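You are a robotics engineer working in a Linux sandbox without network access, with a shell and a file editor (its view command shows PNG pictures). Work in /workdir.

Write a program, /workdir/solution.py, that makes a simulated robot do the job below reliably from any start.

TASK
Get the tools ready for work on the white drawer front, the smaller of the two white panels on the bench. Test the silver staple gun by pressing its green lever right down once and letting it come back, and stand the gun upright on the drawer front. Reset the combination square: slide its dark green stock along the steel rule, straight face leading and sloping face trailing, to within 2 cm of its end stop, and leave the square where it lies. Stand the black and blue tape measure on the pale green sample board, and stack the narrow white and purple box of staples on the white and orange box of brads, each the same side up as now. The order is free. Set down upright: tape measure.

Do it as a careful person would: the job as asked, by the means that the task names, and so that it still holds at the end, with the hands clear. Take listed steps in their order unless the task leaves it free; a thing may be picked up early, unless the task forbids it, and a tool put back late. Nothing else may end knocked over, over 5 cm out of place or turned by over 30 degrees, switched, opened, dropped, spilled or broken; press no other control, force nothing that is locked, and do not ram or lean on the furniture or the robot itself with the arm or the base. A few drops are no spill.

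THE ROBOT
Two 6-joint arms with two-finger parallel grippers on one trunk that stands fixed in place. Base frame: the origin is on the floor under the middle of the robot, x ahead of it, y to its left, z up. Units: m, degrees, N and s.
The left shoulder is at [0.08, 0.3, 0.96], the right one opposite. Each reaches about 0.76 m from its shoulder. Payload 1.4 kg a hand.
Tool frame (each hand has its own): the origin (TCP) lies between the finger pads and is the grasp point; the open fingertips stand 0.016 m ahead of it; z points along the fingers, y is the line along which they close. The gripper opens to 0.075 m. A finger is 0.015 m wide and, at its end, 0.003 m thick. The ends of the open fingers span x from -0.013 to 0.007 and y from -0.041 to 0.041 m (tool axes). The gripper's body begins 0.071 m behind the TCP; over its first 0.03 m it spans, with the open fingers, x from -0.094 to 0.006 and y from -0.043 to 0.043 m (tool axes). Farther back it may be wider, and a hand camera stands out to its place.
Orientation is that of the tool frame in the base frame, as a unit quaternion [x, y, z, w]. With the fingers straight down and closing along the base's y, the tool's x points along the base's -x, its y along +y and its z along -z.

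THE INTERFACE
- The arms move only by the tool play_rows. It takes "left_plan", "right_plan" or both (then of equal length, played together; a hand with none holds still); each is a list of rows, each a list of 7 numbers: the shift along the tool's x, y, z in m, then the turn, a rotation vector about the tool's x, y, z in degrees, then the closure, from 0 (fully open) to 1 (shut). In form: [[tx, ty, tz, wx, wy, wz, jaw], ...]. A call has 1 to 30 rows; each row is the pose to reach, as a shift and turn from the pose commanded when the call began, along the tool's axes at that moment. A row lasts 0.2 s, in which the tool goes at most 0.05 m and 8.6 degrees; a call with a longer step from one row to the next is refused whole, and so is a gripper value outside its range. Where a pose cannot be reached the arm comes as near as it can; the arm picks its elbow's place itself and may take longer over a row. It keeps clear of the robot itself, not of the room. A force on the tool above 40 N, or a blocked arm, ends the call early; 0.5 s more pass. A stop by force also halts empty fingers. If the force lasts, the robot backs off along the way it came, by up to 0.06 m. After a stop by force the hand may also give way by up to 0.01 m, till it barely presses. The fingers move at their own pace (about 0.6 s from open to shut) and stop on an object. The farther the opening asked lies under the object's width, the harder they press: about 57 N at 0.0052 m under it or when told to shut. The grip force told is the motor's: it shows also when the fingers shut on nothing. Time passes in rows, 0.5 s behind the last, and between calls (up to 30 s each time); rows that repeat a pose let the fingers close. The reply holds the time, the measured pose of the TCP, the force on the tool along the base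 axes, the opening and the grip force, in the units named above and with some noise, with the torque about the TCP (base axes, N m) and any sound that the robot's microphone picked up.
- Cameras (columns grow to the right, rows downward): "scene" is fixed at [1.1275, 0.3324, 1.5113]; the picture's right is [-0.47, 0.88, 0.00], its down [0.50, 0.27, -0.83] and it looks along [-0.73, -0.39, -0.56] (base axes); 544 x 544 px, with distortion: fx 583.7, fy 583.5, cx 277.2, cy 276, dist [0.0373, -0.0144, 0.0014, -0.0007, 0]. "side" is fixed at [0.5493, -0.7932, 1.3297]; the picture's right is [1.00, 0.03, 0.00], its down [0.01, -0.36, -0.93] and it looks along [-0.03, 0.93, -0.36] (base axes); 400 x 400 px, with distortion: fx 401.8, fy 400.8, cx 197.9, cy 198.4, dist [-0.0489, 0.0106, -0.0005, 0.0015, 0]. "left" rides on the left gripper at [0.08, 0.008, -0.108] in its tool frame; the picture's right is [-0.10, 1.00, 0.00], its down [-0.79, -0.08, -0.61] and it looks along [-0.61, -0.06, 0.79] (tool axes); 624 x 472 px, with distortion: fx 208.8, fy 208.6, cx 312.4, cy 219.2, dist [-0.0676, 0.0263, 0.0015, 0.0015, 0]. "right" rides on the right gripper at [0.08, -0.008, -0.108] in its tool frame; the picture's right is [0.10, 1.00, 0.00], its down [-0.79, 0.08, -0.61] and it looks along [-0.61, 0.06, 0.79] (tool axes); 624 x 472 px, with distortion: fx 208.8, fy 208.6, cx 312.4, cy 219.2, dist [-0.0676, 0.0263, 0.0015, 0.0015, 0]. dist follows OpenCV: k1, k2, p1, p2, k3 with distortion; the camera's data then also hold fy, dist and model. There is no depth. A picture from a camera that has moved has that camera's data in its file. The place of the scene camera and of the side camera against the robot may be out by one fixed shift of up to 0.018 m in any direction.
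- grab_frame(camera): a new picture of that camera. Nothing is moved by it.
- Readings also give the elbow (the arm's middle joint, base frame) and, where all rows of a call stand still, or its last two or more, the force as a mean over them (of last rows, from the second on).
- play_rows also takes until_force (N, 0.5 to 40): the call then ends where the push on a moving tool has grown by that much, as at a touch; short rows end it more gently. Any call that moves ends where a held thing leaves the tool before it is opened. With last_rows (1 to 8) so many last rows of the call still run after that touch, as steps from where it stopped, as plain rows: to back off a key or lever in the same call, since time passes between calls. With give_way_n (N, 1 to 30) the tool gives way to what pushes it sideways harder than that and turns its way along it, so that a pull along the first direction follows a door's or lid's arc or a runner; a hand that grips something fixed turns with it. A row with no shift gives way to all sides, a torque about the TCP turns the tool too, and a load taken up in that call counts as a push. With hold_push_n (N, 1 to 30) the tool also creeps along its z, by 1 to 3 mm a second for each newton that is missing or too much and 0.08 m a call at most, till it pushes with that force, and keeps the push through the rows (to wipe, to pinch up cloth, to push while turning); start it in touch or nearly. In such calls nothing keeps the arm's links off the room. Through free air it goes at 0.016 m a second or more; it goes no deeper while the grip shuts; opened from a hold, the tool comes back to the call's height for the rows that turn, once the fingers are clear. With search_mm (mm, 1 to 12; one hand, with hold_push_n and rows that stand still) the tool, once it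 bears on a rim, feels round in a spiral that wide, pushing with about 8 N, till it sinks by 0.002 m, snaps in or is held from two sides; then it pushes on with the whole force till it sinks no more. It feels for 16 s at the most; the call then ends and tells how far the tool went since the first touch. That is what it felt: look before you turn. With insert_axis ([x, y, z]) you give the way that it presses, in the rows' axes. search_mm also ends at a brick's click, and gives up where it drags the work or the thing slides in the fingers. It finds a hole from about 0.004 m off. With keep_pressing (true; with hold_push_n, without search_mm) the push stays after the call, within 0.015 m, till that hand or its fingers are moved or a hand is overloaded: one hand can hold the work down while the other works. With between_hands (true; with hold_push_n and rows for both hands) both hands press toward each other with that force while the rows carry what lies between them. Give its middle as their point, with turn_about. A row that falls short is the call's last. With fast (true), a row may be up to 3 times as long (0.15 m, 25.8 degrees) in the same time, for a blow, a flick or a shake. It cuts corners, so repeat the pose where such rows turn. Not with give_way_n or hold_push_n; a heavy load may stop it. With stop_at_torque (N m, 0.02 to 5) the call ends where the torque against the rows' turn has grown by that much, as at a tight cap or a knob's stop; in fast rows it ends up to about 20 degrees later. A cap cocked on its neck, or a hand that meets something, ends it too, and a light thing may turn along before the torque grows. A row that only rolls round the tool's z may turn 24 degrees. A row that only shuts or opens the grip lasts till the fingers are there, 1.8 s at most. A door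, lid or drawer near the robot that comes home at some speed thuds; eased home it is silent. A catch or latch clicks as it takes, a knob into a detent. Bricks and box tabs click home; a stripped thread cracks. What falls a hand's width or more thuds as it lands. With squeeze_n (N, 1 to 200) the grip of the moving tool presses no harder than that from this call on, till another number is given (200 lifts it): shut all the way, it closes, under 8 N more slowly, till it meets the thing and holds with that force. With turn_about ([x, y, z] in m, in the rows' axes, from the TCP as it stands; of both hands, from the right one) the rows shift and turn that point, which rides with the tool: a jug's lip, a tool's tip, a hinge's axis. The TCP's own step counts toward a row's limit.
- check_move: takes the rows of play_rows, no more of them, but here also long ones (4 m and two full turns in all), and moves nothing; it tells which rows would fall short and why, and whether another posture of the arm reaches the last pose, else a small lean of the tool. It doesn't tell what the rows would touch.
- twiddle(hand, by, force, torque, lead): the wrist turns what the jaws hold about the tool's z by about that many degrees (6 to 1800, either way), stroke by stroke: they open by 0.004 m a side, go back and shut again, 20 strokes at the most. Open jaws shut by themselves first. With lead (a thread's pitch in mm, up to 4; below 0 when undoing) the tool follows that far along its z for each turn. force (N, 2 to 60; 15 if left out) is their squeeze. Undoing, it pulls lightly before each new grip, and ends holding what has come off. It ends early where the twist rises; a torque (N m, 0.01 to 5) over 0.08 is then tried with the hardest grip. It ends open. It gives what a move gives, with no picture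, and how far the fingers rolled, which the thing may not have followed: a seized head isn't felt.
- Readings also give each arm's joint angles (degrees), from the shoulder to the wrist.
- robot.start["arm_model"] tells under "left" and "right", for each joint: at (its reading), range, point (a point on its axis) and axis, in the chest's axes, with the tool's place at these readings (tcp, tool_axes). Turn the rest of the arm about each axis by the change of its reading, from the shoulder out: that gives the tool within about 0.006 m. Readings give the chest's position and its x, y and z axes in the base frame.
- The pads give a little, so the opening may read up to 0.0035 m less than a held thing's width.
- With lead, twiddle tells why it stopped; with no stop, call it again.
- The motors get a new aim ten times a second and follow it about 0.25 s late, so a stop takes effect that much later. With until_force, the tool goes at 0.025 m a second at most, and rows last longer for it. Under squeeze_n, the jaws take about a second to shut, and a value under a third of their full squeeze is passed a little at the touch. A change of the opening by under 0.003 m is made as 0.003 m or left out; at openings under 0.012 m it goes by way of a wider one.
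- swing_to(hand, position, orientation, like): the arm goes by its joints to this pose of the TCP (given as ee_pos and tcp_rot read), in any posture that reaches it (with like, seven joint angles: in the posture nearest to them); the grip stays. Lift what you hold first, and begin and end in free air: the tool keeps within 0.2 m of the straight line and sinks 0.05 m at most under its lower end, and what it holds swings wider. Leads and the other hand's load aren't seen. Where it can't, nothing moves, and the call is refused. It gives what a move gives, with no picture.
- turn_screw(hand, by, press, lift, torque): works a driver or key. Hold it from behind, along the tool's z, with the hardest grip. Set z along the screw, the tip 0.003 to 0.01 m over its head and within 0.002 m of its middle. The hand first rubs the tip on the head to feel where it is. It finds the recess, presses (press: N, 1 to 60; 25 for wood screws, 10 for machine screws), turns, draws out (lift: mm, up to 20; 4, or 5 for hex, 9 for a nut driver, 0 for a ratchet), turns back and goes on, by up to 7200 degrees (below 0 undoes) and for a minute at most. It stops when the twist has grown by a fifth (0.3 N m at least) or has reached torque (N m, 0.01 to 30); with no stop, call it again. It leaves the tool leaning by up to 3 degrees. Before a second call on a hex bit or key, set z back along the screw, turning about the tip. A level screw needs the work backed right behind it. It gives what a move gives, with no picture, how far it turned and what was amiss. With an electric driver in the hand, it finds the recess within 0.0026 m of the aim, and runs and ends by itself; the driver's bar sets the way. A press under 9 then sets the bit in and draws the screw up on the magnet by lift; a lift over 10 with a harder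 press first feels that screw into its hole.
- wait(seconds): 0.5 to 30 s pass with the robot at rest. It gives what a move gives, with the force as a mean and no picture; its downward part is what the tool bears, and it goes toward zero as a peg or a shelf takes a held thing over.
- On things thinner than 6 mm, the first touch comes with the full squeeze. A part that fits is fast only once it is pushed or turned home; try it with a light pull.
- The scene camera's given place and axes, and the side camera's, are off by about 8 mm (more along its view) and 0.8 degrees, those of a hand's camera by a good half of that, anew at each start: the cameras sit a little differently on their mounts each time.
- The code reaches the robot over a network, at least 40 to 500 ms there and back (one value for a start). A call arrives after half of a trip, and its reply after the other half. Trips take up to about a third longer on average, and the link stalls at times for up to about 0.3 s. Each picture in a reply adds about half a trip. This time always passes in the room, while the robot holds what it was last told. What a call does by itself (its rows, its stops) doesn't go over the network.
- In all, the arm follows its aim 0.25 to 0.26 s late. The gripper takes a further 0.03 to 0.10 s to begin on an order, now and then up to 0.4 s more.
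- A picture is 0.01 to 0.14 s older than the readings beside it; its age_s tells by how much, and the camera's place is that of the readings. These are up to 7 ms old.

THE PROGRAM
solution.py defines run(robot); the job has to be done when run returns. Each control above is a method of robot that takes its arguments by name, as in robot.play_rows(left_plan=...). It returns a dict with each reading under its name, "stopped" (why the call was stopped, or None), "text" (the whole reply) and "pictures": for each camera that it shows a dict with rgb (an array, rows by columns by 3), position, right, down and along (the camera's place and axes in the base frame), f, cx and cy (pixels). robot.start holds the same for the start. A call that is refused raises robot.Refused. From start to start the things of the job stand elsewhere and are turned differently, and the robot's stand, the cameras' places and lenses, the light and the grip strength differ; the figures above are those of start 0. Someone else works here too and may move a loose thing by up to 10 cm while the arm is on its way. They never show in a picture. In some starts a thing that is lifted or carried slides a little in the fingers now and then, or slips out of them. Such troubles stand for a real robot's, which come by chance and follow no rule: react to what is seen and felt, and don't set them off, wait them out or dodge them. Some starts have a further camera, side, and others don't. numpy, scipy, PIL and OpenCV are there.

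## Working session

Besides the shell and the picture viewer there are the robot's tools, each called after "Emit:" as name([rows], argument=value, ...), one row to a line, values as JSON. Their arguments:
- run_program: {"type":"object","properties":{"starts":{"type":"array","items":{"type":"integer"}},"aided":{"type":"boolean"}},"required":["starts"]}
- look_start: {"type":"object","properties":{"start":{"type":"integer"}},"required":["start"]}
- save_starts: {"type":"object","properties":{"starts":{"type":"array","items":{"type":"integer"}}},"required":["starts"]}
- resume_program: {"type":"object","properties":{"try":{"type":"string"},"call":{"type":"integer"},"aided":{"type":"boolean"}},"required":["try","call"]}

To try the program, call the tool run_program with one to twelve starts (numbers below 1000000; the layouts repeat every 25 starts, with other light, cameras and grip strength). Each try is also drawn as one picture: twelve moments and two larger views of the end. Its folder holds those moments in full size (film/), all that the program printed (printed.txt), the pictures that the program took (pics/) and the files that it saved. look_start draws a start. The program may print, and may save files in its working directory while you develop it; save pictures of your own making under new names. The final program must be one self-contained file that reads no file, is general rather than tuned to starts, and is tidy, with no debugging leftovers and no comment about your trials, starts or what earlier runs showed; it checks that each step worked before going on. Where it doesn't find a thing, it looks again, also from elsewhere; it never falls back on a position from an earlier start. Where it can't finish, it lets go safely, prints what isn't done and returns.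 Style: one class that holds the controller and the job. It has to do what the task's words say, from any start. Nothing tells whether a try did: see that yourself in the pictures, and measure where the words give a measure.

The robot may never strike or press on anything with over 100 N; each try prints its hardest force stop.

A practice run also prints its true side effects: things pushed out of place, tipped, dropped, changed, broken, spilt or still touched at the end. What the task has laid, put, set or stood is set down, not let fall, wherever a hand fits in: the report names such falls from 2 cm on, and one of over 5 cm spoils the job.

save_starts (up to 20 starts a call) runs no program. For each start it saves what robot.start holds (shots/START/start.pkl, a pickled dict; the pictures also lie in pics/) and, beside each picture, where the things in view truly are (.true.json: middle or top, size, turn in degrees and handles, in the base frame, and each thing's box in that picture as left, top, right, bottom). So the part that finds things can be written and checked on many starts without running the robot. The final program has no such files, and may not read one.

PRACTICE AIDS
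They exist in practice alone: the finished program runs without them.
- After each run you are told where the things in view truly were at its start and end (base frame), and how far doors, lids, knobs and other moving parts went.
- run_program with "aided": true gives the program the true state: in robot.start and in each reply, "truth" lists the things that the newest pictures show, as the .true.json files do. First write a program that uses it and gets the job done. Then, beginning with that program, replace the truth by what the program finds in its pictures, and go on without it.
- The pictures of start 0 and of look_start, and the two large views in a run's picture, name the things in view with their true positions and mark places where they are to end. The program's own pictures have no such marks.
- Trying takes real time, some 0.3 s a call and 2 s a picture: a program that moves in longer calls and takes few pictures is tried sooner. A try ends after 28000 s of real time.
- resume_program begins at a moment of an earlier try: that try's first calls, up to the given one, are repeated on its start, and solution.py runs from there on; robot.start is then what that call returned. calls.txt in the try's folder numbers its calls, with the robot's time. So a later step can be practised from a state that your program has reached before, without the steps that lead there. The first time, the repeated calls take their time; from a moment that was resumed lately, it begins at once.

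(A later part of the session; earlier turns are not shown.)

```bash
cd /workdir; cat src/0_head.py src/1_move.py
```

```text
"""Gets the tools on the bench ready for work.

The robot tests the staple gun and stands it on the drawer front, stands the tape measure on the
sample board, stacks the staples on the brads and resets the combination square.

It sees by matching the outlines of the things to edges in its pictures.  One Kalman filter holds
where the things are and how the arms truly stand, so every picture also calibrates the arm.

Poses are 4 x 4 matrices in the base frame, lengths are in metres and angles in degrees.  A thing's
own frame has its origin in the middle of its underside and its x axis along its length.
"""
from contextlib import suppress
from itertools import product

import cv2
import numpy as np
from scipy.spatial import ConvexHull
from scipy.spatial.transform import Rotation

X, Y, Z = np.eye(3)

# The arms.  Joints: base, shoulder, elbow, wrist pitch, wrist yaw, roll.
SIDE = {"left": 1, "right": -1}
LOWEST = np.array([-90, -60, 29, -86.5, -85, -116])
HIGHEST = np.array([90, 116, 168, 86.5, 85, 116])
STIFFNESS = np.radians([80, 80, 80, 10, 10, 10])  # N m per degree
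FRICTION = np.array([0.15, 0.65, 0.45, 0.3, 0.25, 0.2])  # dead band of each joint
DITHER = np.array([0.35, 1.1, -0.95, 0.6, 0.45, 0.45])
STRAIN = 9.5  # a joint that gives way farther than this counts as blocked
PARKED = np.array([0.0, -5, 80, 84, 0, 0])
LOOKOUTS = np.array([[15, 8, 58, 84, 0, 0], [22, 25, 54, 84, 0, 0], [30, 30, 38, 84, 0, 0]])
LEANS = np.array(sorted(np.arange(-30.0, 75), key=lambda lean: abs(lean - 0.1)))
WIDEST = 0.075
FINGERTIP = 0.016
# Edges of a finger as its camera sees them: x, distance from the pad's face and z, in millimetres.
FINGER_EDGES = [((-13.1, 0, 2.4), (-39, 0, -37.6)), ((7.7, 2.7, 8.4), (7.7, 7.2, -15.6)),
                ((7.7, 10.7, -23.6), (7.7, 20, -45.6)), ((7.7, 0.5, 12.1), (7.7, 2.1, 12.1))]

# The things.
BENCH = 0.88
WEIGHT = {"gun": 8.0, "tape": 2.5, "staples": 2.0}
LEVER_HEIGHT, LEVER_PIVOT, LEVER_TRAVEL = 0.093, -0.040, 18.0
GUN_BALANCE = -0.010
END_STOP = 0.08  # of the stock, from the middle of the rule
THICKNESS = {"lever": 0.0225, "gun": 0.009, "tape": 0.032, "staples": 0.040}
# Ways to take a thing across its width: height of the fingertips, opening, and how awkward it is.
GRIPS = {"tape": [(0.020, 0.070, 0), (0.030, 0.070, 0.5), (0.020, 0.054, 1), (0.030, 0.054, 1.5)],
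         "staples": [(0.005, 0.070, 0), (0.009, 0.070, 0.5), (0.005, 0.057, 1), (0.009, 0.057, 1.5)]}
# Height at which a thing rests on another.
TOPS = {"board": 0.012, "front": 0.011, "brads": 0.030}
# Boxes that hold each thing, as x, y and z ranges in millimetres.
SOLIDS = {
    "gun": [(-85, 85, -14, 14, 0, 42), (-85, -43, -13, 13, 42, 100), (-43, 86, -11, 11, 88, 98)],
    "staples": [(-50, 50, -20, 20, 0, 25)],
    "brads": [(-42.5, 42.5, -27.5, 27.5, 0, 30)],
    "tape": [(-36, 34, -17, 17, 0, 48), (-29, 29, -16, 16, 48, 59), (-20, 20, -16, 16, 59, 67)],
    "stock": [(-30, 28, -12, 12, 0, 10), (-40, 20, 12, 50, 0, 22), (-40, -10, 50, 100, 0, 15)],
    "front": [(-225, 225, -75, 75, 0, 19)],
    "board": [(-110, 110, -65, 65, 0, 12)],
    "rule": [(-150, 150, -12, 12, 0, 3)],
}
# Weights of log red, green and blue that set a colour off from what lies around it.
TONES = {"white": (-0.5, 0, 1), "bright": (0.3, 0.3, 0.4), "mint": (-1, 1, 0), "green": (-0.6, 1, -0.4),
         "dark": (-0.25, -0.15, 0), "purple": (-0.4, -0.8, 0.5), "orange": (0.8, -0.5, -0.8),
         "black": (-0.12, -0.09, -0.03)}
# Convex patches of one colour by which each thing is known, as corners in millimetres.
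PATCHES = {
    "gun": [("green", [*product((-39, 85), (-11, 11), (91.5, 94.5)),
                       *product((-39, 85), (-10, 10), (89.3, 96.7)),
                       *product((-39, 85), (-7, 7), (88, 98))])],
    "brads": [("bright", [*product((-42.5, 42.5), (-27.5, 27.5), (29.9, 30))]),
              ("orange", [*product((-42.5, 42.5), (15, 27.5), (29.9, 30))]),
              ("dark", [*product((-19.5, 19.5), (-1.5, 12), (29.9, 30))])],
    "staples": [("white", [*product((-50, 50), (-19.7, 20), (24.9, 25))]),
                ("purple", [*product((-50, 50), (10.5, 20), (24.9, 25))])],
    "tape": [("dark", [(33 * np.cos(angle), y, 33.5 + 33.5 * np.sin(angle)) for y in (-16, 16)
                       for angle in np.linspace(0, np.pi, 13)] + [*product((-33, 33), (-16, 16), [0])])],
    "stock": [("dark", [(x, y, z) for x, y in ((-40, 12), (38, 12), (-22, 68), (-40, 68)) for z in (0, 15)]),
              ("dark", [(x, y, z) for x, y in ((-40, 68), (-22, 68), (-26, 100), (-40, 100)) for z in (0, 15)]),
              ("dark", [*product((-30, 28), (-12, 12), (3, 10))])],
    "front": [("white", [*product((-225.2, 225.2), (-75.3, 75.3), (18.9, 19))])],
    "board": [("mint", [*product((-100, 100), (-55, 55), (11.9, 12))])],
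    "rule": [("white", [*product((-150, 150), (-12, 12), (2.9, 3))])],
    "head": [("dark", [*product((-85, -43), (-13, 13), (42, 100))])],
}
TWO_ENDED = ("gun", "tape", "front", "board", "rule")  # these look much the same from either end
LANDMARKS = ("gun", "staples", "stock", "front")  # one picture is enough to know these

# The filter's state has six numbers for each of these: a shift and a turn, or the joints' offsets.
SLOT = {name: slice(6 * index, 6 * index + 6) for index, name in enumerate(
    [*SOLIDS, *SIDE, "left joints", "right joints"])}
UNKNOWN = {"thing": [0.02, 0.02, 0.0003, 0.1, 0.1, 8], "arm": [0.005, 0.005, 0.005, 0.5, 0.5, 0.1],
           "joints": [1.4] * 6, "mount": [0.005, 0.005, 0.005, 0.2, 0.2, 0.2]}
NUDGE = np.array([0.005, 0.005, 0.0003, 0.1, 0.1, 4])  # how far a thing may be off after it was handled
DRIFT = {"thing": [0.0003, 0.0003, 0, 0, 0, 0.15], "arm": [0.0008, 0.0008, 0.0008, 0.05, 0.05, 0],
         "joints": [0.05, 0.05, 0.05, 0.15, 0.15, 0.12]}


def shift(vector):
    """Pose that only moves by the vector (or poses for several vectors)."""
    vector = np.asarray(vector, float)
    pose = np.tile(np.eye(4), vector.shape[:-1] + (1, 1))
    pose[..., :3, 3] = vector
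    return pose


def turn(axis, degrees=1.0):
    """Pose that only turns about the axis (or poses for several angles)."""
    vector = np.asarray(degrees, float)[..., None] * axis
    pose = np.tile(np.eye(4), vector.shape[:-1] + (1, 1))
    matrices = Rotation.from_rotvec(vector.reshape(-1, 3), degrees=True).as_matrix()
    pose[..., :3, :3] = matrices.reshape(vector.shape[:-1] + (3, 3))
    return pose


def displace(pose, change):
    """The pose shifted by the first three numbers and turned on the spot by the last three."""
    moved = turn(change[..., 3:]) @ pose
    moved[..., :3, 3] = pose[..., :3, 3] + change[..., :3]
    return moved


def apply(pose, points):
    origin = pose[..., None, :3, 3] if pose.ndim > 2 else pose[:3, 3]
    return np.asarray(points) @ np.swapaxes(pose[..., :3, :3], -1, -2) + origin


def rotation_vector(pose):
    return Rotation.from_matrix(pose[..., :3, :3]).as_rotvec(degrees=True)


def heading(pose):
    return np.degrees(np.arctan2(pose[..., 1, 0], pose[..., 0, 0]))


def wrap(degrees, period=360):
    return (degrees + period / 2) % period - period / 2


def tool_pose(position, pointing, closing):
    """Pose of a hand from the way its fingers point and the line along which they close."""
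    z = np.asarray(pointing, float) / np.linalg.norm(pointing)
    y = closing - z * (z @ closing)
    y /= np.linalg.norm(y)
    pose = shift(position)
    pose[:3, :3] = np.stack([np.cross(y, z), y, z], 1)
    return pose


def blend(start, end, parts):
    """Poses at the given parts of the straight way from one pose to another."""
    parts = np.asarray(parts, float)
    poses = start @ turn(rotation_vector(np.linalg.inv(start) @ end), parts)
    poses[..., :3, 3] = start[:3, 3] + parts[..., None] * (end[:3, 3] - start[:3, 3])
    return poses


class BenchJob:
    """The controller of the two arms, their eyes, and the job."""

    def __init__(self, robot):
        self.robot = robot
        self.reading = robot.start
        self.stand = {hand: self.shoulder(hand) for hand in SIDE}  # true place of the shoulder
        self.offset = {hand: np.zeros(6) for hand in SIDE}  # true joint angles less the read ones
        self.given_mount = {hand: np.linalg.inv(self.read_pose(hand))
                            @ self.given_camera(robot.start["pictures"][hand]) for hand in SIDE}
        self.mount = dict(self.given_mount)  # true place of a camera on its hand
        self.aim = {hand: self.read_joints(hand) for hand in SIDE}  # what the motors were told
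        self.goal = dict(self.aim)  # where the joints should be
        self.slack = {hand: np.zeros(6) for hand in SIDE}
        self.sag = {hand: np.zeros(6) for hand in SIDE}
        self.push = {hand: np.zeros(6) for hand in SIDE}  # force and torque the hand exerts
        self.opening = {hand: WIDEST for hand in SIDE}
        self.held = {}  # for a hand: the thing's name, its pose in the hand, and how to give it back
        self.things = {}  # last known poses
        self.lost = set(SOLIDS)
        self.edges = {name: self.edges_of(name) for name in PATCHES}
        self.spread = np.zeros((6 * len(SLOT), 6 * len(SLOT)))
        self.random = np.random.default_rng(0)
        self.thuds = 0
        self.gun_tested = False
        self.forget()

    # ---------------------------------------------------------------- kinematics

    @staticmethod
    def shoulder(hand):
        return shift([0.06, 0.3 * SIDE[hand], 0.96])

    @staticmethod
    def links(joints):
        """Frames of the elbow, the wrist and the tool, seen from the shoulder."""
        q = np.moveaxis(np.asarray(joints, float), -1, 0)
        elbow = turn(Z, q[0]) @ shift(0.02 * X) @ turn(Y, q[1]) @ shift(0.264 * Z)
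        wrist = elbow @ turn(Y, q[2] - 90) @ shift([0.245, 0, 0.06])
        tool = (wrist @ turn(Y, q[3]) @ shift(0.074 * X) @ turn(Z, q[4]) @ turn(Y, 90)
                @ turn(Z, q[5]) @ shift([0.044, 0, 0.1663]))
        return elbow, wrist, tool

    @staticmethod
    def angles(tool):
        """Joint angles for a tool seen from the shoulder; out of reach, the elbow is too straight."""
        x, y, z, tip = np.moveaxis(tool[..., :3, :], -1, 0)
        wrist = tip - 0.1663 * z - 0.044 * x
        base = np.arctan2(wrist[..., 1], wrist[..., 0])
        cos, sin = np.cos(base), np.sin(base)
        pitch = np.arctan2(-z[..., 2], z[..., 0] * cos + z[..., 1] * sin)
        yaw = np.arcsin(np.clip(z[..., 1] * cos - z[..., 0] * sin, -1, 1))
        out = np.hypot(wrist[..., 0], wrist[..., 1]) - 0.02 - 0.074 * np.cos(pitch)
        up = wrist[..., 2] + 0.074 * np.sin(pitch)
        span, upper, lower = np.hypot(out, up), 0.264, np.hypot(0.245, 0.06)
        rise = np.arccos(np.clip((upper**2 + span**2 - lower**2) / (2 * upper * span), -1, 1))
        bend = np.arccos(np.clip((upper**2 + lower**2 - span**2) / (2 * upper * lower), -1, 1))
        shoulder = np.pi / 2 - np.arctan2(up, out) - rise
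        elbow = np.pi - bend + np.arctan2(0.06, 0.245)
        top = np.stack([np.sin(pitch) * cos, np.sin(pitch) * sin, np.cos(pitch)], -1)
        roll = np.arctan2((y * top).sum(-1), -(x * top).sum(-1))
        joints = [base, shoulder, elbow, pitch - shoulder - elbow + np.pi / 2, yaw, roll]
        return np.degrees(np.stack(joints, -1))

    def forward(self, hand, joints):
        """True pose of the tool at these joint readings."""
        return self.stand[hand] @ self.links(joints + self.offset[hand])[-1]

    def inverse(self, hand, pose):
        """Joint readings at which the tool truly has this pose."""
        return self.angles(np.linalg.inv(self.stand[hand]) @ pose) - self.offset[hand]

    @staticmethod
    def room(joints):
        """Degrees left to the nearest joint limit; below zero the posture can't be taken."""
        return np.minimum(joints - LOWEST, HIGHEST - joints).min(-1)

    def jacobian(self, hand, joints):
        """Shift (m) and turn (rad) of the tool for a radian of each joint, as rows."""
        here = self.forward(hand, joints)
        moved = self.forward(hand, joints + 0.01 * np.eye(6))
        return np.hstack([(moved[:, :3, 3] - here[:3, 3]) / np.radians(0.01),
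                          rotation_vector(moved @ np.linalg.inv(here)) / 0.01])

    def read_pose(self, hand):
        pose = shift(self.reading[hand + "_ee_pos"])
        pose[:3, :3] = Rotation.from_quat(self.reading[hand + "_tcp_rot"]).as_matrix()
        return pose

    def read_joints(self, hand):
        return self.angles(np.linalg.inv(self.shoulder(hand)) @ self.read_pose(hand))

    def true_pose(self, hand):
        return self.forward(hand, self.read_joints(hand))

    def reach(self, hand, poses, margin=0.5):
        """Joint angles for poses, leaning the hand outward where it must, and by how much."""
        poses = np.reshape(poses, (-1, 1, 4, 4))
        out = poses[:, 0, :3, 3] - self.stand[hand][:3, 3]
        across = np.cross(out, Z) / np.hypot(out[:, :1], out[:, 1:2])
        leaning = turn(across[:, None], np.tile(LEANS, (len(poses), 1))) @ poses
        leaning[..., :3, 3] = poses[..., :3, 3]
        joints = self.inverse(hand, leaning)
        possible = self.room(joints * [1, 1, 1, 1, 1, 0]) > margin
        first = possible.argmax(1)
        return joints[np.arange(len(poses)), first], np.where(possible.any(1), abs(LEANS[first]), np.inf)

    def joints_for(self, hand, pose):
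        """Joint readings at which the hand truly is at the pose, or leans as little as it can."""
        (joints,), (lean,) = self.reach(hand, pose)
        if lean == np.inf:
            raise RuntimeError(f"the {hand} hand can't reach {pose[:3, 3].round(2)}")
        return joints.clip(LOWEST + 0.5, HIGHEST - 0.5)

    # ---------------------------------------------------------------- keeping clear

    def arm_balls(self, hand, joints, opening):
        """Balls that fill the hand and the forearm: their centres and their radii."""
        half = opening / 2
        balls = []
        for z, back, thick in ((13, 0, 4), (2, -8, 8), (-10, -16, 12), (-25, -29, 17),
                               (-42, -46, 23), (-60, -80, 28)):
            radius = min(thick / 2, 6)
            for x in np.linspace(min(back + radius, 6 - radius), 6 - radius, 2 - back // 25):
                for y in {radius, thick - radius}:
                    balls += [(x, side * (y + 1000 * half), z, radius) for side in (-1, 1)]
        wide = max(43, 1000 * half + 28) - 10
        balls += [(x, y, z, 10) for x in (-84, -58, -30, -4) for z in (-80, -94)
                  for y in np.linspace(-wide, wide, 4)]
        balls += [(-44, 0, z, 34) for z in (-125, -150, -180)]
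        balls += [(x, 0, -122, 12) for x in (0, 22, 44, 66)] + [(88, 8 * SIDE[hand], -118, 19)]
        balls = np.array(balls) / 1000
        elbow, wrist, tool = (self.stand[hand] @ link for link in self.links(joints + self.offset[hand]))
        parts = np.linspace(0, 1, 6)[:, None]
        forearm = wrist[..., None, :3, 3] * (1 - parts) + elbow[..., None, :3, 3] * parts
        centres = apply(tool, balls[:, :3])
        return np.concatenate([centres, forearm], -2), np.r_[balls[:, 3], [0.042] * len(parts)]

    def gap_to_things(self, centres, radii, ignore=()):
        """Least distance of a set of balls (or of each of several sets) from the things."""
        gap = centres[..., 2] - BENCH if "bench" not in ignore else np.ones(centres.shape[:-1])
        for name, pose in self.things.items():
            if name in ignore:
                continue
            local = (centres - pose[:3, 3]) @ pose[:3, :3]
            for solid in np.array(SOLIDS[name]) / 1000:
                outside = np.maximum(solid[::2] - local, local - solid[1::2]).clip(0)
                gap = np.minimum(gap, np.sqrt((outside**2).sum(-1)))
        return (gap - radii).min(-1)

    def clearance(self, hand, joints, opening, ignore=(), other=None):
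        """Least distance of the arm from the things and from the other arm, for each posture."""
        centres, radii = self.arm_balls(hand, joints, opening)
        partner = "left" if hand == "right" else "right"
        others, sizes = self.arm_balls(partner, self.goal[partner] if other is None else other,
                                       self.opening[partner])
        apart = np.linalg.norm(centres[..., ::3, None, :] - others[::3], axis=-1)
        apart = (apart - radii[::3, None] - sizes[::3]).min((-1, -2))
        return np.minimum(self.gap_to_things(centres, radii, ignore), apart - 0.02)

    # ---------------------------------------------------------------- moving

    def send(self, hand, aims):
        """Plays joint aims as rows; raises where the arm was stopped."""
        aims = np.clip(aims, LOWEST - [0, 0, 6, 0.7, 0, 0], HIGHEST + 0.7)
        poses = [self.links(self.aim[hand])[-1]]
        for pose in self.links(aims)[-1]:
            step = np.linalg.inv(poses[-1]) @ pose
            parts = int(max(np.linalg.norm(step[:3, 3]) / 0.048, np.linalg.norm(rotation_vector(step)) / 8.3)) + 1
            poses.extend(blend(poses[-1], pose, np.arange(1, parts + 1) / parts))
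        jaw = float(np.clip(1 - self.opening[hand] / WIDEST, 0, 1))
        while len(poses) > 1:
            steps = np.linalg.inv(poses[0]) @ np.array(poses[1:31])
            turns = rotation_vector(steps)
            count = np.cumprod(np.linalg.norm(turns, axis=1) < 160).sum()
            rows = np.c_[steps[:, :3, 3], turns, np.full(len(steps), jaw)][:count]
            self.reading = self.robot.play_rows(**{hand + "_plan": rows.tolist()})
            self.thuds += "heard: thud" in self.reading["text"]
            poses = poses[count:]
            if self.reading["stopped"]:
                self.halt(self.reading["stopped"])
        self.aim[hand] = aims[-1]

    def halt(self, reason):
        """Takes the arms' present postures as their aims and breaks off the step."""
        for hand in SIDE:
            self.aim[hand] = self.goal[hand] = self.read_joints(hand)
            self.slack[hand], self.sag[hand], self.push[hand] = np.zeros((3, 6))
            position, orientation, like = (list(self.reading[f"{hand}_{key}"])
                                           for key in ("ee_pos", "tcp_rot", "joint angles"))
            with suppress(self.robot.Refused):
                self.reading = self.robot.swing_to(hand=hand, position=position, orientation=orientation, like=like)
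        raise RuntimeError(reason)

    def give(self, hand, joints, push):
        """How far the soft joints give way when the hand exerts a force and torque."""
        return self.jacobian(hand, joints) @ push / STIFFNESS if np.any(push) else np.zeros(6)

    def aims_along(self, hand, path, speed, push=None, count=None):
        """Joint aims that follow a path smoothly and make up for the joints' friction and give.

        The force and torque that the hand exerts change evenly to `push` on the way.
        """
        path = np.vstack([self.goal[hand], path])
        poses = self.forward(hand, path)
        steps = np.linalg.inv(poses[:-1]) @ poses[1:]
        lengths = np.maximum(np.linalg.norm(steps[:, :3, 3], axis=1),
                             0.005 * np.abs(np.diff(path, axis=0)).max(1))
        way = np.r_[0, np.cumsum(lengths + 1e-9)]
        start = self.push[hand]
        push = start if push is None else np.asarray(push, float)
        count = count or 2 + int(max(way[-1] / (0.2 * speed), np.linalg.norm((push - start)[:3]) / 2))
        aims = []
        for time in np.arange(1, count + 1) / count:
            part = time - 0.09 * np.sin(2 * np.pi * time)
            joints = np.array([np.interp(part * way[-1], way, column) for column in path.T])
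            self.slack[hand] = np.clip(self.slack[hand] + 3 * (joints - self.goal[hand]),
                                       -FRICTION, FRICTION)
            self.goal[hand] = joints
            aims.append(joints + self.slack[hand] + self.sag[hand]
                        + self.give(hand, joints, start + part * (push - start)))
        self.push[hand] = push
        return aims

    def drive(self, hand, path, speed, push=None):
        aims = self.aims_along(hand, path, speed, push)
        self.send(hand, aims + aims[-1:])
        if np.abs(self.read_joints(hand) - self.goal[hand]).max() > 6:
            self.halt(f"the {hand} arm fell short")

    def line(self, hand, poses):
        """Joint path that takes the tool along straight lines through true poses."""
        last = self.forward(hand, self.goal[hand])
        path = []
        for pose in np.reshape(poses, (-1, 4, 4)):
            path += [self.joints_for(hand, part) for part in blend(last, pose, np.arange(1, 7) / 6)]
            last = pose
        return path

    def glide(self, hand, poses, speed=0.06, push=None):
        self.drive(hand, self.line(hand, poses), speed, push)

    def miss(self, hand):
        """Where the tool is, seen from where it should be."""
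        return (self.true_pose(hand) - self.forward(hand, self.goal[hand]))[:3, 3]

    def shake(self, hand):
        """Swings the joints out of their dead band; returns how far off the tool comes to rest."""
        goal = self.goal[hand]
        middle = goal + self.sag[hand] + self.give(hand, goal, self.push[hand])
        swings = np.repeat([1, -0.85, 0.7, -0.55, 0.4, -0.2, 0], 2)[:-1]
        self.slack[hand] = np.zeros(6)
        self.send(hand, middle + swings[:, None] * DITHER)
        return np.linalg.norm(self.miss(hand))

    def settle(self, hand, within=0.002):
        """Brings the tool to rest where it should be, but doesn't push against what is in its way."""
        if np.linalg.norm(self.miss(hand)) < within:
            return
        before, sag = self.shake(hand), self.sag[hand]
        if within < before < 0.012:
            self.sag[hand] = sag + self.goal[hand] - self.read_joints(hand)
            if self.shake(hand) > max(0.7 * before, within):
                self.sag[hand] = sag

    def grip(self, hand, opening):
        """Opens or shuts the fingers on the spot and returns how far apart they come to rest."""
        self.opening[hand] = opening
        self.send(hand, [self.aim[hand]] * 4)
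        return self.reading[hand + "_width"]

    def travel(self, hand, joints):
        """Takes an empty hand to a posture by the shortest way that keeps clear of everything."""
        def above(posture, back, up):
            pose = self.forward(hand, posture)
            return self.joints_for(hand, shift(up * Z) @ pose @ shift(-back * Z))

        def detours(posture):
            found = [[]]
            for back, up in ((0, 0.04), (0.04, 0.02), (0, 0.09), (0.05, 0.09), (0, 0.15)):
                try:
                    found.append([above(posture, back, up)])
                except RuntimeError:
                    pass
            return found

        start = self.goal[hand]
        opening = max(self.opening[hand], self.reading[hand + "_width"])
        ends = self.clearance(hand, np.array([start, joints]), opening)
        folded = np.r_[(start[0] + joints[0]) / 2, -10, 85, 60, 0, (start[5] + joints[5]) / 2]
        routes = [np.array([start] + first + middle + last + [joints]) for first in detours(start)
                  for last in detours(joints) for middle in ([], [folded])]
        routes.sort(key=lambda route: np.abs(np.diff(route, axis=0)).max(1).sum())
        best, least = None, -1.0
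        for route in routes:
            path = np.vstack([np.linspace(a, b, int(np.abs(b - a).max() / 3) + 2)
                              for a, b in zip(route, route[1:])])
            tips = self.forward(hand, path)[:, :3, 3]
            wanted = np.minimum(0.03, np.minimum(
                *(end + 0.25 * np.linalg.norm(tips - tip, axis=1) - 0.002
                  for end, tip in zip(ends, tips[[0, -1]]))))
            spare = (self.clearance(hand, path, opening) - wanted).min()
            if spare > least:
                best, least = path, spare
            if spare > 0:
                break
        if least < -0.015:
            raise RuntimeError(f"the {hand} hand finds no free way")
        self.sag[hand] = np.zeros(6)
        self.drive(hand, best, 0.14)
```

```bash
cd /workdir; cat src/2_see.py
```

```text
    # ---------------------------------------------------------------- outlines and pictures

    @staticmethod
    def edges_of(name):
        """Pieces of a thing's edges: middle, span, middle of the patch, both faces' normals, tone."""
        hulls = [ConvexHull(np.array(corners) / 1000) for _, corners in PATCHES[name]]
        pieces = []
        for hull, (tone, _) in zip(hulls, PATCHES[name]):
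            for face, neighbours in enumerate(hull.neighbors):
                for beside in neighbours[neighbours > face]:
                    normals = hull.equations[[face, beside], :3]
                    start, end = hull.points[np.intersect1d(*hull.simplices[[face, beside]])]
                    count = round(np.linalg.norm(end - start) / 0.003) * (normals[0] @ normals[1] < 0.999)
                    for index in range(count):
                        middle = start + (index + 0.5) / count * (end - start)
                        outside = [(other.equations @ [*middle, 1]).max() > 0.0005 for other in hulls]
                        if tone != PATCHES[name][0][0]:  # of a stripe only the edge across the label counts
                            wanted = (1000 * abs(middle[:2]) + 1 < SOLIDS[name][0][1:4:2]).all()
                        else:
                            wanted = name != "stock" or sum(outside) == len(hulls) - 1
                        if wanted:
                            pieces.append([middle, (end - start) / count, hull.points.mean(0),
                                           *normals, TONES[tone]])
        return np.array(pieces)

    @staticmethod
    def given_camera(picture):
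        return tool_pose(picture["position"], picture["along"], np.array(picture["down"]))

    def picture(self, hand):
        """A new view from a hand's camera: the picture with its lens, and how the arms stood."""
        view = dict(self.robot.grab_frame(camera=hand)["pictures"][hand], hand=hand)
        smooth = cv2.GaussianBlur(view["rgb"].astype(np.float32), (0, 0), 0.7)
        view["image"] = 0.7 * np.log(smooth + 12) - 0.15 * np.log(280 - smooth)  # opens up the highlights
        view["arms"] = {arm: (self.read_joints(arm), self.reading[arm + "_width"]) for arm in SIDE}
        tool = self.given_camera(view) @ np.linalg.inv(self.given_mount[hand])
        view["joints"] = self.angles(np.linalg.inv(self.shoulder(hand)) @ tool)
        return view

    def place_camera(self, view):
        """Brings a view's camera, and what blocks it, to where they are now thought to be."""
        view["pose"] = self.forward(view["hand"], view["joints"]) @ self.mount[view["hand"]]
        view["balls"] = [self.arm_balls(hand, *view["arms"][hand]) for hand in SIDE]
        view["held"] = {name: self.true_pose(hand) @ in_hand for hand, (name, in_hand, *_) in self.held.items()}

    @staticmethod
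    def project(view, points):
        local = (points - view["pose"][:3, 3]) @ view["pose"][:3, :3]
        x, y = np.moveaxis(local[..., :2] / np.maximum(local[..., 2:], 0.001), -1, 0)
        k1, k2, p1, p2, _ = view["dist"]
        square = x * x + y * y
        scale = 1 + square * (k1 + k2 * square) + 2 * (p1 * y + p2 * x)
        return np.stack([view["f"] * (x * scale + p2 * square) + view["cx"],
                         view["fy"] * (y * scale + p1 * square) + view["cy"]], -1)

    @staticmethod
    def colours(view, pixels):
        pixels = pixels.astype(np.float32)
        return cv2.remap(view["image"], pixels[..., 0], pixels[..., 1], cv2.INTER_LINEAR,
                         borderMode=cv2.BORDER_REPLICATE)

    def in_sight(self, view, points, things):
        """Which points lie in the picture and behind neither a thing nor an arm."""
        eye, pixels = view["pose"][:3, 3], self.project(view, points)
        rays = points - eye
        seen = ((pixels > 4) & (pixels < np.array(view["image"].shape[1::-1]) - 5)).all(1)
        seen &= rays @ view["pose"][:3, 2] > 0.03
        for name, pose in {**things, **view["held"]}.items():
            origin, ways = (eye - pose[:3, 3]) @ pose[:3, :3], rays @ pose[:3, :3] + 1e-12
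            for solid in np.array(SOLIDS[name]) / 1000:
                low, high = (solid[::2] + 0.0012 - origin) / ways, (solid[1::2] - 0.0012 - origin) / ways
                enter = np.minimum(low, high).max(1)
                seen &= (enter > np.maximum(low, high).min(1)) | (enter < 0) | (enter > 1)
        lengths = np.linalg.norm(rays, axis=1, keepdims=True)
        for centres, radii in view["balls"]:
            apart = np.linalg.norm(centres - eye, axis=1)
            depth = rays / lengths @ (centres - eye).T
            seen &= ~((apart > radii + 0.035) & (depth > 0) & (depth < lengths)
                      & (apart**2 - depth**2 < (radii + 0.003)**2)).any(1)
        return seen

    def trace(self, view, pieces):
        """Pieces of edge as a view shows them; the normals point into the patch."""
        points = pieces[:, 0]
        pixels = self.project(view, points)
        spans = self.project(view, points + pieces[:, 1]) - pixels
        lengths = np.linalg.norm(spans, axis=1)
        normals = spans[:, ::-1] * [1, -1] / lengths[:, None]
        inward = self.project(view, points + 0.01 * (pieces[:, 2] - points)) - pixels
        normals *= np.sign((inward * normals).sum(1, keepdims=True))
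        return {"view": view, "points": points, "pixels": pixels, "normals": normals,
                "tones": pieces[:, -1], "weights": np.minimum(lengths / 6, 1)}

    def outline(self, view, name, pose, edges=None):
        """The visible outline of a thing at a pose, and what part of the whole outline that is."""
        pieces = self.edges[edges or name].copy()
        pieces[:, :5] = pieces[:, :5] @ pose[:3, :3].T
        pieces[:, [0, 2]] += pose[:3, 3]
        facing = ((view["pose"][:3, 3] - pieces[:, :1]) * pieces[:, 3:5]).sum(2)
        pieces = pieces[facing[:, 0] * facing[:, 1] < 0]
        things = {**self.known(), name: pose}
        if name == "tape":  # the corners of its boxes would hide its round top
            del things[name]
        seen = self.in_sight(view, pieces[:, 0], things)
        return dict(self.trace(view, pieces[seen]), part=seen.mean())

    def outlines(self, views, name, pose, edges=None):
        """A thing's outlines in those of the views that show enough of it."""
        found = [self.outline(view, name, pose, edges) for view in views]
        least = 0.3 if len(views) == 1 else 0.12
        return [outline for outline in found if outline["part"] > least and outline["weights"].sum() > 8]

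    def edge_offsets(self, outline, reach):
        """How many pixels inward the picture's edge lies at each piece, and how clear it is."""
        steps = np.arange(-reach - 1.5, reach + 1.6, 0.5)
        across = outline["pixels"][:, None] + outline["normals"][:, None] * steps[:, None]
        tone = cv2.blur((self.colours(outline["view"], across) * outline["tones"][:, None]).sum(-1), (1, 5))
        rise = tone[:, 4:] - tone[:, :-4]
        before, middle, after, steps = rise[:, :-2], rise[:, 1:-1], rise[:, 2:], steps[3:-3]
        peaks = middle * (middle >= before) * (middle >= after)
        best = np.arange(len(peaks)), (peaks * (1 - 0.4 * (steps / reach)**2)).argmax(1)
        fine = (after - before)[best] / np.maximum((2 * middle - before - after)[best], 1e-6)
        return steps[best[1]] + 0.25 * fine.clip(-1, 1), (peaks[best] / 0.02 - 1).clip(0, 1)

    def agreement(self, views, name, pose):
        """Share of a thing's outline that lies on edges in the views, or None if too little shows."""
        shares, lengths = [], []
        for outline in self.outlines(views, name, pose):
            offsets, clear = self.edge_offsets(outline, 4)
            allowed = 1.5 + 0.15 / np.linalg.norm(outline["points"] - outline["view"]["pose"][:3, 3], axis=1)
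            shares.append(np.average(clear * (allowed - abs(offsets)).clip(0, 1), weights=outline["weights"]))
            lengths.append(outline["weights"].sum())
        return np.average(shares, weights=lengths) if shares else None

    def contrast(self, outline, pixels, width):
        inside, outside = (self.colours(outline["view"], pixels + side * width * outline["normals"])
                           for side in (1, -1))
        return ((inside - outside) * outline["tones"]).sum(-1)

    def match(self, outlines, pivot, spread, tries, widths=(4, 3, 2, 1.5)):
        """Shift and turn about a pivot, within the spread, that lays outlines best on edges."""
        shares = np.sqrt([outline["weights"].sum() for outline in outlines])
        outlines = [{key: value[::1 + len(outline["points"]) * len(outlines) // 200] if np.ndim(value) else value
                     for key, value in outline.items()} for outline in outlines]
        prior, best = np.linalg.inv(spread), np.zeros(6)
        for width in widths:
            changes = np.vstack([best, self.random.multivariate_normal(best, spread, tries)])
            moves = displace(shift(pivot), changes) @ shift(-pivot)
            costs = 0.002 * (changes @ prior * changes).sum(1)
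            for outline, share in zip(outlines, shares / shares.sum()):
                contrast = self.contrast(outline, self.project(outline["view"], apply(moves, outline["points"])), width)
                costs -= share * np.average(np.tanh(contrast / 0.15), 1, outline["weights"])
            order = np.argsort(costs)
            best, spread = changes[order[0]], 0.8 * np.cov(changes[order[:15]].T) + 0.05 * spread
        return best

    def calibrate_mount(self, hand, views):
        """Finds where a camera truly sits on its hand from how it sees the open fingers."""
        half = views[0]["arms"][hand][1] / 2
        pieces = []
        for side, ends in product((-1, 1), FINGER_EDGES):
            start, end = (np.array(ends) / 1000 + half * Y) * [1, side, 1]
            count = int(np.linalg.norm(end - start) / 0.004) + 3
            pieces += [[point, (end - start) / 2, [0, side * (half + 0.003), -0.033], TONES["black"]]
                       for point in np.linspace(start, end, count)]
        mount = self.given_mount[hand]
        view = dict(views[0], pose=mount, image=np.mean([view["image"] for view in views], 0))
        outline = dict(self.trace(view, np.array(pieces)), weights=np.ones(len(pieces)))
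        change = self.match([outline], mount[:3, 3], np.diag(UNKNOWN["mount"])**2, 1500, (4, 3, 2, 1.5, 1, 1))
        self.mount[hand] = displace(mount, -change)

    # ---------------------------------------------------------------- finding things

    def known(self):
        return {name: pose for name, pose in self.things.items() if name not in self.lost}

    def candidates(self, views, name, level):
        """Likely poses of a thing, from the views spread out flat at the height of its patches."""
        cell = 0.003
        grid = np.stack(np.meshgrid(np.arange(0.35, 0.95 if name in ("gun", "front") else 0.7, cell), np.arange(-0.5, 0.5, cell),
                                    level + self.edges[name][:, 2, 2].mean(), indexing="ij"), -1)[:, :, 0]
        others = {other: pose for other, pose in self.known().items() if other != name}
        sources = {tone: np.zeros(grid.shape[:2], np.float32) for tone, _ in PATCHES[name]}
        for view in views:
            flat = cv2.GaussianBlur(self.colours(view, self.project(view, grid)), (0, 0), 4 if name == "tape" else 0.8)
            coarse = grid[::3, ::3]
            seen = self.in_sight(view, coarse.reshape(-1, 3), others).reshape(coarse.shape[:2])
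            seen = seen.repeat(3, 0).repeat(3, 1)[:len(flat), :flat.shape[1]]
            for tone in sources:
                slopes = np.array(np.gradient(flat @ TONES[tone]))
                slopes *= seen / np.maximum(np.hypot(*slopes), 0.04)
                sources[tone] -= np.gradient(slopes[0], axis=0) + np.gradient(slopes[1], axis=1)
        half = int(np.linalg.norm(self.edges[name][:, 0, :2], axis=1).max() / cell) + 2
        angles = np.arange(-180, 0 if name in TWO_ENDED else 180, max(2, 150 // half))
        scores = np.zeros((len(angles), *grid.shape[:2]), np.float32)
        for score, angle in zip(scores, angles):
            masks = {tone: np.zeros((2 * half + 1, 2 * half + 1), np.float32) for tone in sources}
            for tone, corners in PATCHES[name]:
                corners = apply(turn(Z, angle), corners)[:, 1::-1] / 1000 / cell + half
                cv2.fillConvexPoly(masks[tone], cv2.convexHull(np.int32(16 * corners)), 1, shift=4)
            for tone in sources:
                score += cv2.filter2D(sources[tone], -1, masks[tone], borderType=cv2.BORDER_CONSTANT)
        if name not in ("front", "board"):
            above = (grid * [1, 1, 0] + (level + 0.022) * Z)[..., None, :]
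            scores[:, self.gap_to_things(above, 0, {name, "bench", "front", *self.lost}) < 0.005] = -np.inf
        poses = []
        for _ in range(3):
            row, column = np.unravel_index(scores.max(0).argmax(), grid.shape[:2])
            spot = scores[:, max(row - 7, 0):row + 8, max(column - 7, 0):column + 8]
            for _ in range(6 if name == "tape" else 3):  # the tape's heading hardly shows when flat
                index, down, across = np.unravel_index(spot.argmax(), spot.shape)
                x, y, _ = grid[max(row - 7, 0) + down, max(column - 7, 0) + across]
                poses.append(shift([x, y, level]) @ turn(Z, angles[index]))
                spot[abs(wrap(angles - angles[index])) < 16] = -np.inf
            spot[:] = -np.inf
        return poses

    def head_first(self, views, pose):
        """Of the two guns that could have this lever, the one whose head shows in the views."""
        def edginess(gun):
            return sum(abs(self.contrast(outline, outline["pixels"][None], 1.5)).clip(0, 0.04).mean() - 0.022
                       for outline in self.outlines(views, "gun", gun, "head"))

        return max(pose, pose @ shift(2 * self.edges["gun"][0, 2, 0] * X) @ turn(Z, 180), key=edginess)

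    def find_rule(self, views):
        """Finds the rule, which runs through the stock, by how far its edges go to either side."""
        def evidence(rule):
            return sum((np.tanh(self.contrast(outline, outline["pixels"][None], 2)[0] / 0.05) - 0.3)
                       @ outline["weights"] for outline in self.outlines(views, "rule", rule))

        rule = max(self.things["stock"] @ shift(np.outer(np.arange(-0.1, 0.085, 0.004), X)), key=evidence)
        if evidence(rule) < 0:
            self.lost.add("rule")
        elif "rule" in self.lost or np.linalg.norm((rule - self.things["rule"])[:3, 3]) > 0.01:
            self.expect("rule", rule)

    def refine(self, views, name, pose, deviations):
        """A likely pose of a thing moved to fit the views: the evidence for it, its agreement, the pose."""
        outlines = self.outlines(views, name, pose)
        if not outlines:
            return -1, 0, pose
        pose = displace(pose, self.match(outlines, pose[:3, 3], np.diag(deviations)**2, 200, (5, 3, 2, 1.5)))
        shown = sum(outline["part"] for outline in outlines) / (0.4 + 0.2 * len(views))
        agreement = self.agreement(views, name, pose) or 0
        return (agreement - 0.15) * np.sqrt(shown), agreement * min(shown, 1), pose

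    def search(self, views, name, enough):
        """Looks for a thing all over the bench and takes the best find if it agrees well enough."""
        last = [self.things[name]] if name in self.things else []
        levels = {round(BENCH + 0.012 * (name == "gun"), 3), *(round(pose[2, 3], 3) for pose in last)}
        finds = [(0, 0, pose) for pose in last + sum((self.candidates(views, name, z) for z in levels), [])]
        wide = 0.012 if name == "tape" else 0.005
        for deviations, count in (([wide, wide, 0.002, 0.7, 0.7, 7], 5), ([0.004, 0.004, 0.002, 0.5, 0.5, 6], 2),
                                  ([0.002, 0.002, 0.001, 0.3, 0.3, 2], 1)):
            finds = sorted((self.refine(views, name, pose, deviations) for _, _, pose in finds),
                           key=lambda find: -find[0])[:count]
        best = finds[0][1:] if finds and finds[0][1] > enough else (enough, None)
        if best[1] is not None:
            self.expect(name, self.head_first(views, best[1]) if name == "gun" else best[1], UNKNOWN["thing"])
        return best[1] is not None

    # ---------------------------------------------------------------- keeping track

    def loosen(self, name, deviations, afresh=False):
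        """Makes the filter less sure of something, or lets it forget all it knew about it."""
        if afresh:
            self.spread[SLOT[name]] = self.spread[:, SLOT[name]] = 0
        self.spread[SLOT[name], SLOT[name]] += np.diag(deviations)**2

    def expect(self, name, pose, deviations=NUDGE):
        self.things[name] = pose
        self.loosen(name, deviations, afresh=True)
        self.lost.discard(name)

    def forget(self):
        for name in SLOT:
            kind = "thing" if name in SOLIDS else "arm" if name in SIDE else name.split()[-1]
            self.loosen(name, UNKNOWN[kind], afresh=True)

    def correct(self, change):
        for poses in (self.things, self.stand):
            for name, pose in poses.items():
                poses[name] = displace(pose, change[SLOT[name]])
        for hand in SIDE:
            self.offset[hand] = self.offset[hand] + change[SLOT[hand + " joints"]]

    def camera_slopes(self, view):
        """How the camera shifts and turns with each number of the filter's state."""
        hand, eye = view["hand"], view["pose"][:3, 3]
        slopes = np.zeros((len(self.spread), 6))
        slopes[SLOT[hand]] = np.eye(6)
        slopes[SLOT[hand]][3:, :3] = np.radians(np.cross(np.eye(3), eye - self.stand[hand][:3, 3]))
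        moves = self.jacobian(hand, view["joints"])
        sway = np.cross(moves[:, 3:], eye - self.forward(hand, view["joints"])[:3, 3])
        slopes[SLOT[hand + " joints"]] = np.c_[np.radians(moves[:, :3] + sway), moves[:, 3:]]
        return slopes

    def in_view(self, view):
        """Outlines of the known things that show in a view."""
        self.place_camera(view)
        found = {name: self.outline(view, name, pose) for name, pose in self.known().items()}
        return {name: outline for name, outline in found.items() if len(outline["points"]) > 3}

    def fit(self, view, change, reaches):
        """Kalman update by a view's edges; adds to the change so far and returns the new spread."""
        prior = np.linalg.inv(self.spread)
        information = prior
        for reach in reaches:
            outlines = self.in_view(view)
            camera, slopes = view["pose"], self.camera_slopes(view)
            rows, offsets, weights = [np.zeros((0, len(prior)))], [[]], [[]]
            for name, outline in outlines.items():
                points = outline["points"]
                nudged = self.project(view, points[:, None] + 1e-5 * np.eye(3))
                pull = ((nudged - outline["pixels"][:, None]) * outline["normals"][:, None]).sum(-1) / 1e-5
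                row = -np.c_[pull, np.radians(np.cross(points - camera[:3, 3], pull))] @ slopes.T
                row[:, SLOT[name]] = np.c_[pull, np.radians(np.cross(points - self.things[name][:3, 3], pull))]
                offset, clear = self.edge_offsets(outline, reach)
                rows.append(row)
                offsets.append(offset)
                weights.append(clear * outline["weights"])
            rows, offsets, weights = np.vstack(rows), np.hstack(offsets), np.hstack(weights)
            step = np.zeros(len(prior))
            for _ in range(5):
                trusted = rows.T * weights / (1 + ((offsets - rows @ step) / max(reach / 4, 0.6))**2)
                information = prior + trusted @ rows
                step = np.linalg.solve(information, trusted @ offsets - prior @ change)
            self.correct(step)
            change += step
        self.place_camera(view)
        return np.linalg.inv(information)

    def support_of(self, name, pose):
        """The thing on which another one rests at this pose, if any."""
        for other in ("brads", "board", "front") if name in WEIGHT else ():
            if other in self.things:
                local = np.linalg.inv(self.things[other]) @ pose
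                if (1000 * abs(local[:2, 3]) < SOLIDS[other][0][1:4:2]).all():
                    return other
        return None

    def let_rest(self, name, change):
        """Makes the filter expect a thing to stand level on the bench or on what lies under it."""
        pose, rows = self.things[name], np.arange(len(change))[SLOT[name]][2:5]
        support = self.support_of(name, pose) or ("board" if name == "gun" and "board" not in self.things else None)
        change[rows] = pose[2, 3] - BENCH - TOPS.get(support, 0), *np.degrees(np.cross(Z, pose[:3, 2]))[:2]
        self.spread[rows] = self.spread[:, rows] = 0
        self.spread[rows, rows] = np.square(UNKNOWN["thing"][2:5])

    def see(self, view, seek=()):
        """Takes in a view; things that aren't where they were count as lost unless they are sought."""
        change = np.zeros(len(self.spread))
        for thing in self.things:
            self.loosen(thing, DRIFT["thing"])
            self.let_rest(thing, change)
        self.loosen(view["hand"], DRIFT["arm"])
        self.loosen(view["hand"] + " joints", DRIFT["joints"])
        outlines = self.in_view(view)
        slopes = self.camera_slopes(view)
        spread = slopes.T @ self.spread @ slopes
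        if outlines and np.trace(spread[3:, 3:]) > 3 and np.mean(
                [self.agreement([view], thing, self.things[thing]) or 0 for thing in outlines]) < 0.45:
            sway = self.match(list(outlines.values()), view["pose"][:3, 3], 1.5 * spread, 2500, (6, 4, 3, 2))
            step = -self.spread @ slopes @ np.linalg.solve(spread, sway)
            self.correct(step)
            change += step
        self.fit(view, change, (8, 5, 3))
        for thing, pose in self.things.items():
            agreement = self.agreement([view], thing, pose)
            if agreement is not None and agreement < 0.3:
                self.lost.add(thing)
            elif agreement is not None and agreement > 0.65:
                self.lost.discard(thing)
        for thing in seek:
            if thing in self.lost and self.search([view], thing, 0.75):
                change[SLOT[thing]] = 0
                self.let_rest(thing, change)
        self.spread = self.fit(view, change, (4, 3, 2))

    def take_stock(self, views):
        """Takes in views from several sides and finds in them every thing that isn't in its place."""
        for view in views:
            self.see(view)
        for name in [name for name in SOLIDS if name != "rule"]:
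            agreement = name in self.things and self.agreement(views, name, self.things[name]) or 0
            if agreement > 0.65 or self.search(views, name, max(agreement + 0.05, 0.5)) or agreement > 0.45:
                self.lost.discard(name)
        if "gun" in self.things:
            self.things["gun"] = self.head_first(views, self.things["gun"])
        if "stock" not in self.lost:
            self.find_rule(views)

    def survey(self, swing=0):
        """Looks over the bench with each hand in turn, from lookouts swung inward by an angle."""
        views = []
        for hand in ("right", "left"):
            self.opening[hand] = WIDEST
            for lookout in LOOKOUTS:
                self.travel(hand, np.r_[-SIDE[hand] * (lookout[0] + swing), lookout[1:]])
                views.append(self.picture(hand))
            self.travel(hand, PARKED)
        if len(self.known()) < 3:
            self.lost = set(SOLIDS)
            self.forget()
            for hand in SIDE:
                self.calibrate_mount(hand, [view for view in views if view["hand"] == hand])
            for view in views:
                self.see(view, LANDMARKS)
            self.forget()
            for view in views:
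                self.see(view)
        self.take_stock(views)
        self.take_stock(views)

    def follow_load(self, view):
        """Corrects where a held thing sits in the fingers if a view shows that it has slid down."""
        hand = view["hand"]
        name, in_hand, *rest = self.held[hand]
        pose = view["held"].pop(name)
        finds = [self.refine([view], name, shift(-drop * Z) @ pose, [0.001, 0.001, 0.003, 1, 1, 1.5])
                 for drop in np.arange(0, SOLIDS[name][-1][-1] / 1500, 0.007)]
        evidence, _, found = max(finds, key=lambda find: find[0])
        drop = pose[2, 3] - found[2, 3]
        if evidence > finds[0][0] + 0.15 and drop > 0.005:
            self.held[hand] = name, np.linalg.inv(self.true_pose(hand)) @ shift(-drop * Z) @ pose, *rest
        self.place_camera(view)

    def inspect(self, hand, name):
        """Looks at a thing from nearby to correct its place; tells whether it is still there."""
        view = self.picture(hand)
        self.loosen(name, NUDGE / 5)
        self.see(view)
        if hand in self.held:
            self.follow_load(view)
        agreement = self.agreement([view], name, self.things[name])
        if agreement is not None and agreement < 0.5:
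            pose = self.refine([view], name, self.things[name], NUDGE)[-1]
            if (self.agreement([view], name, pose) or 0) > max(0.6, agreement + 0.15):
                self.expect(name, pose)
                self.see(view)
        return name not in self.lost
```

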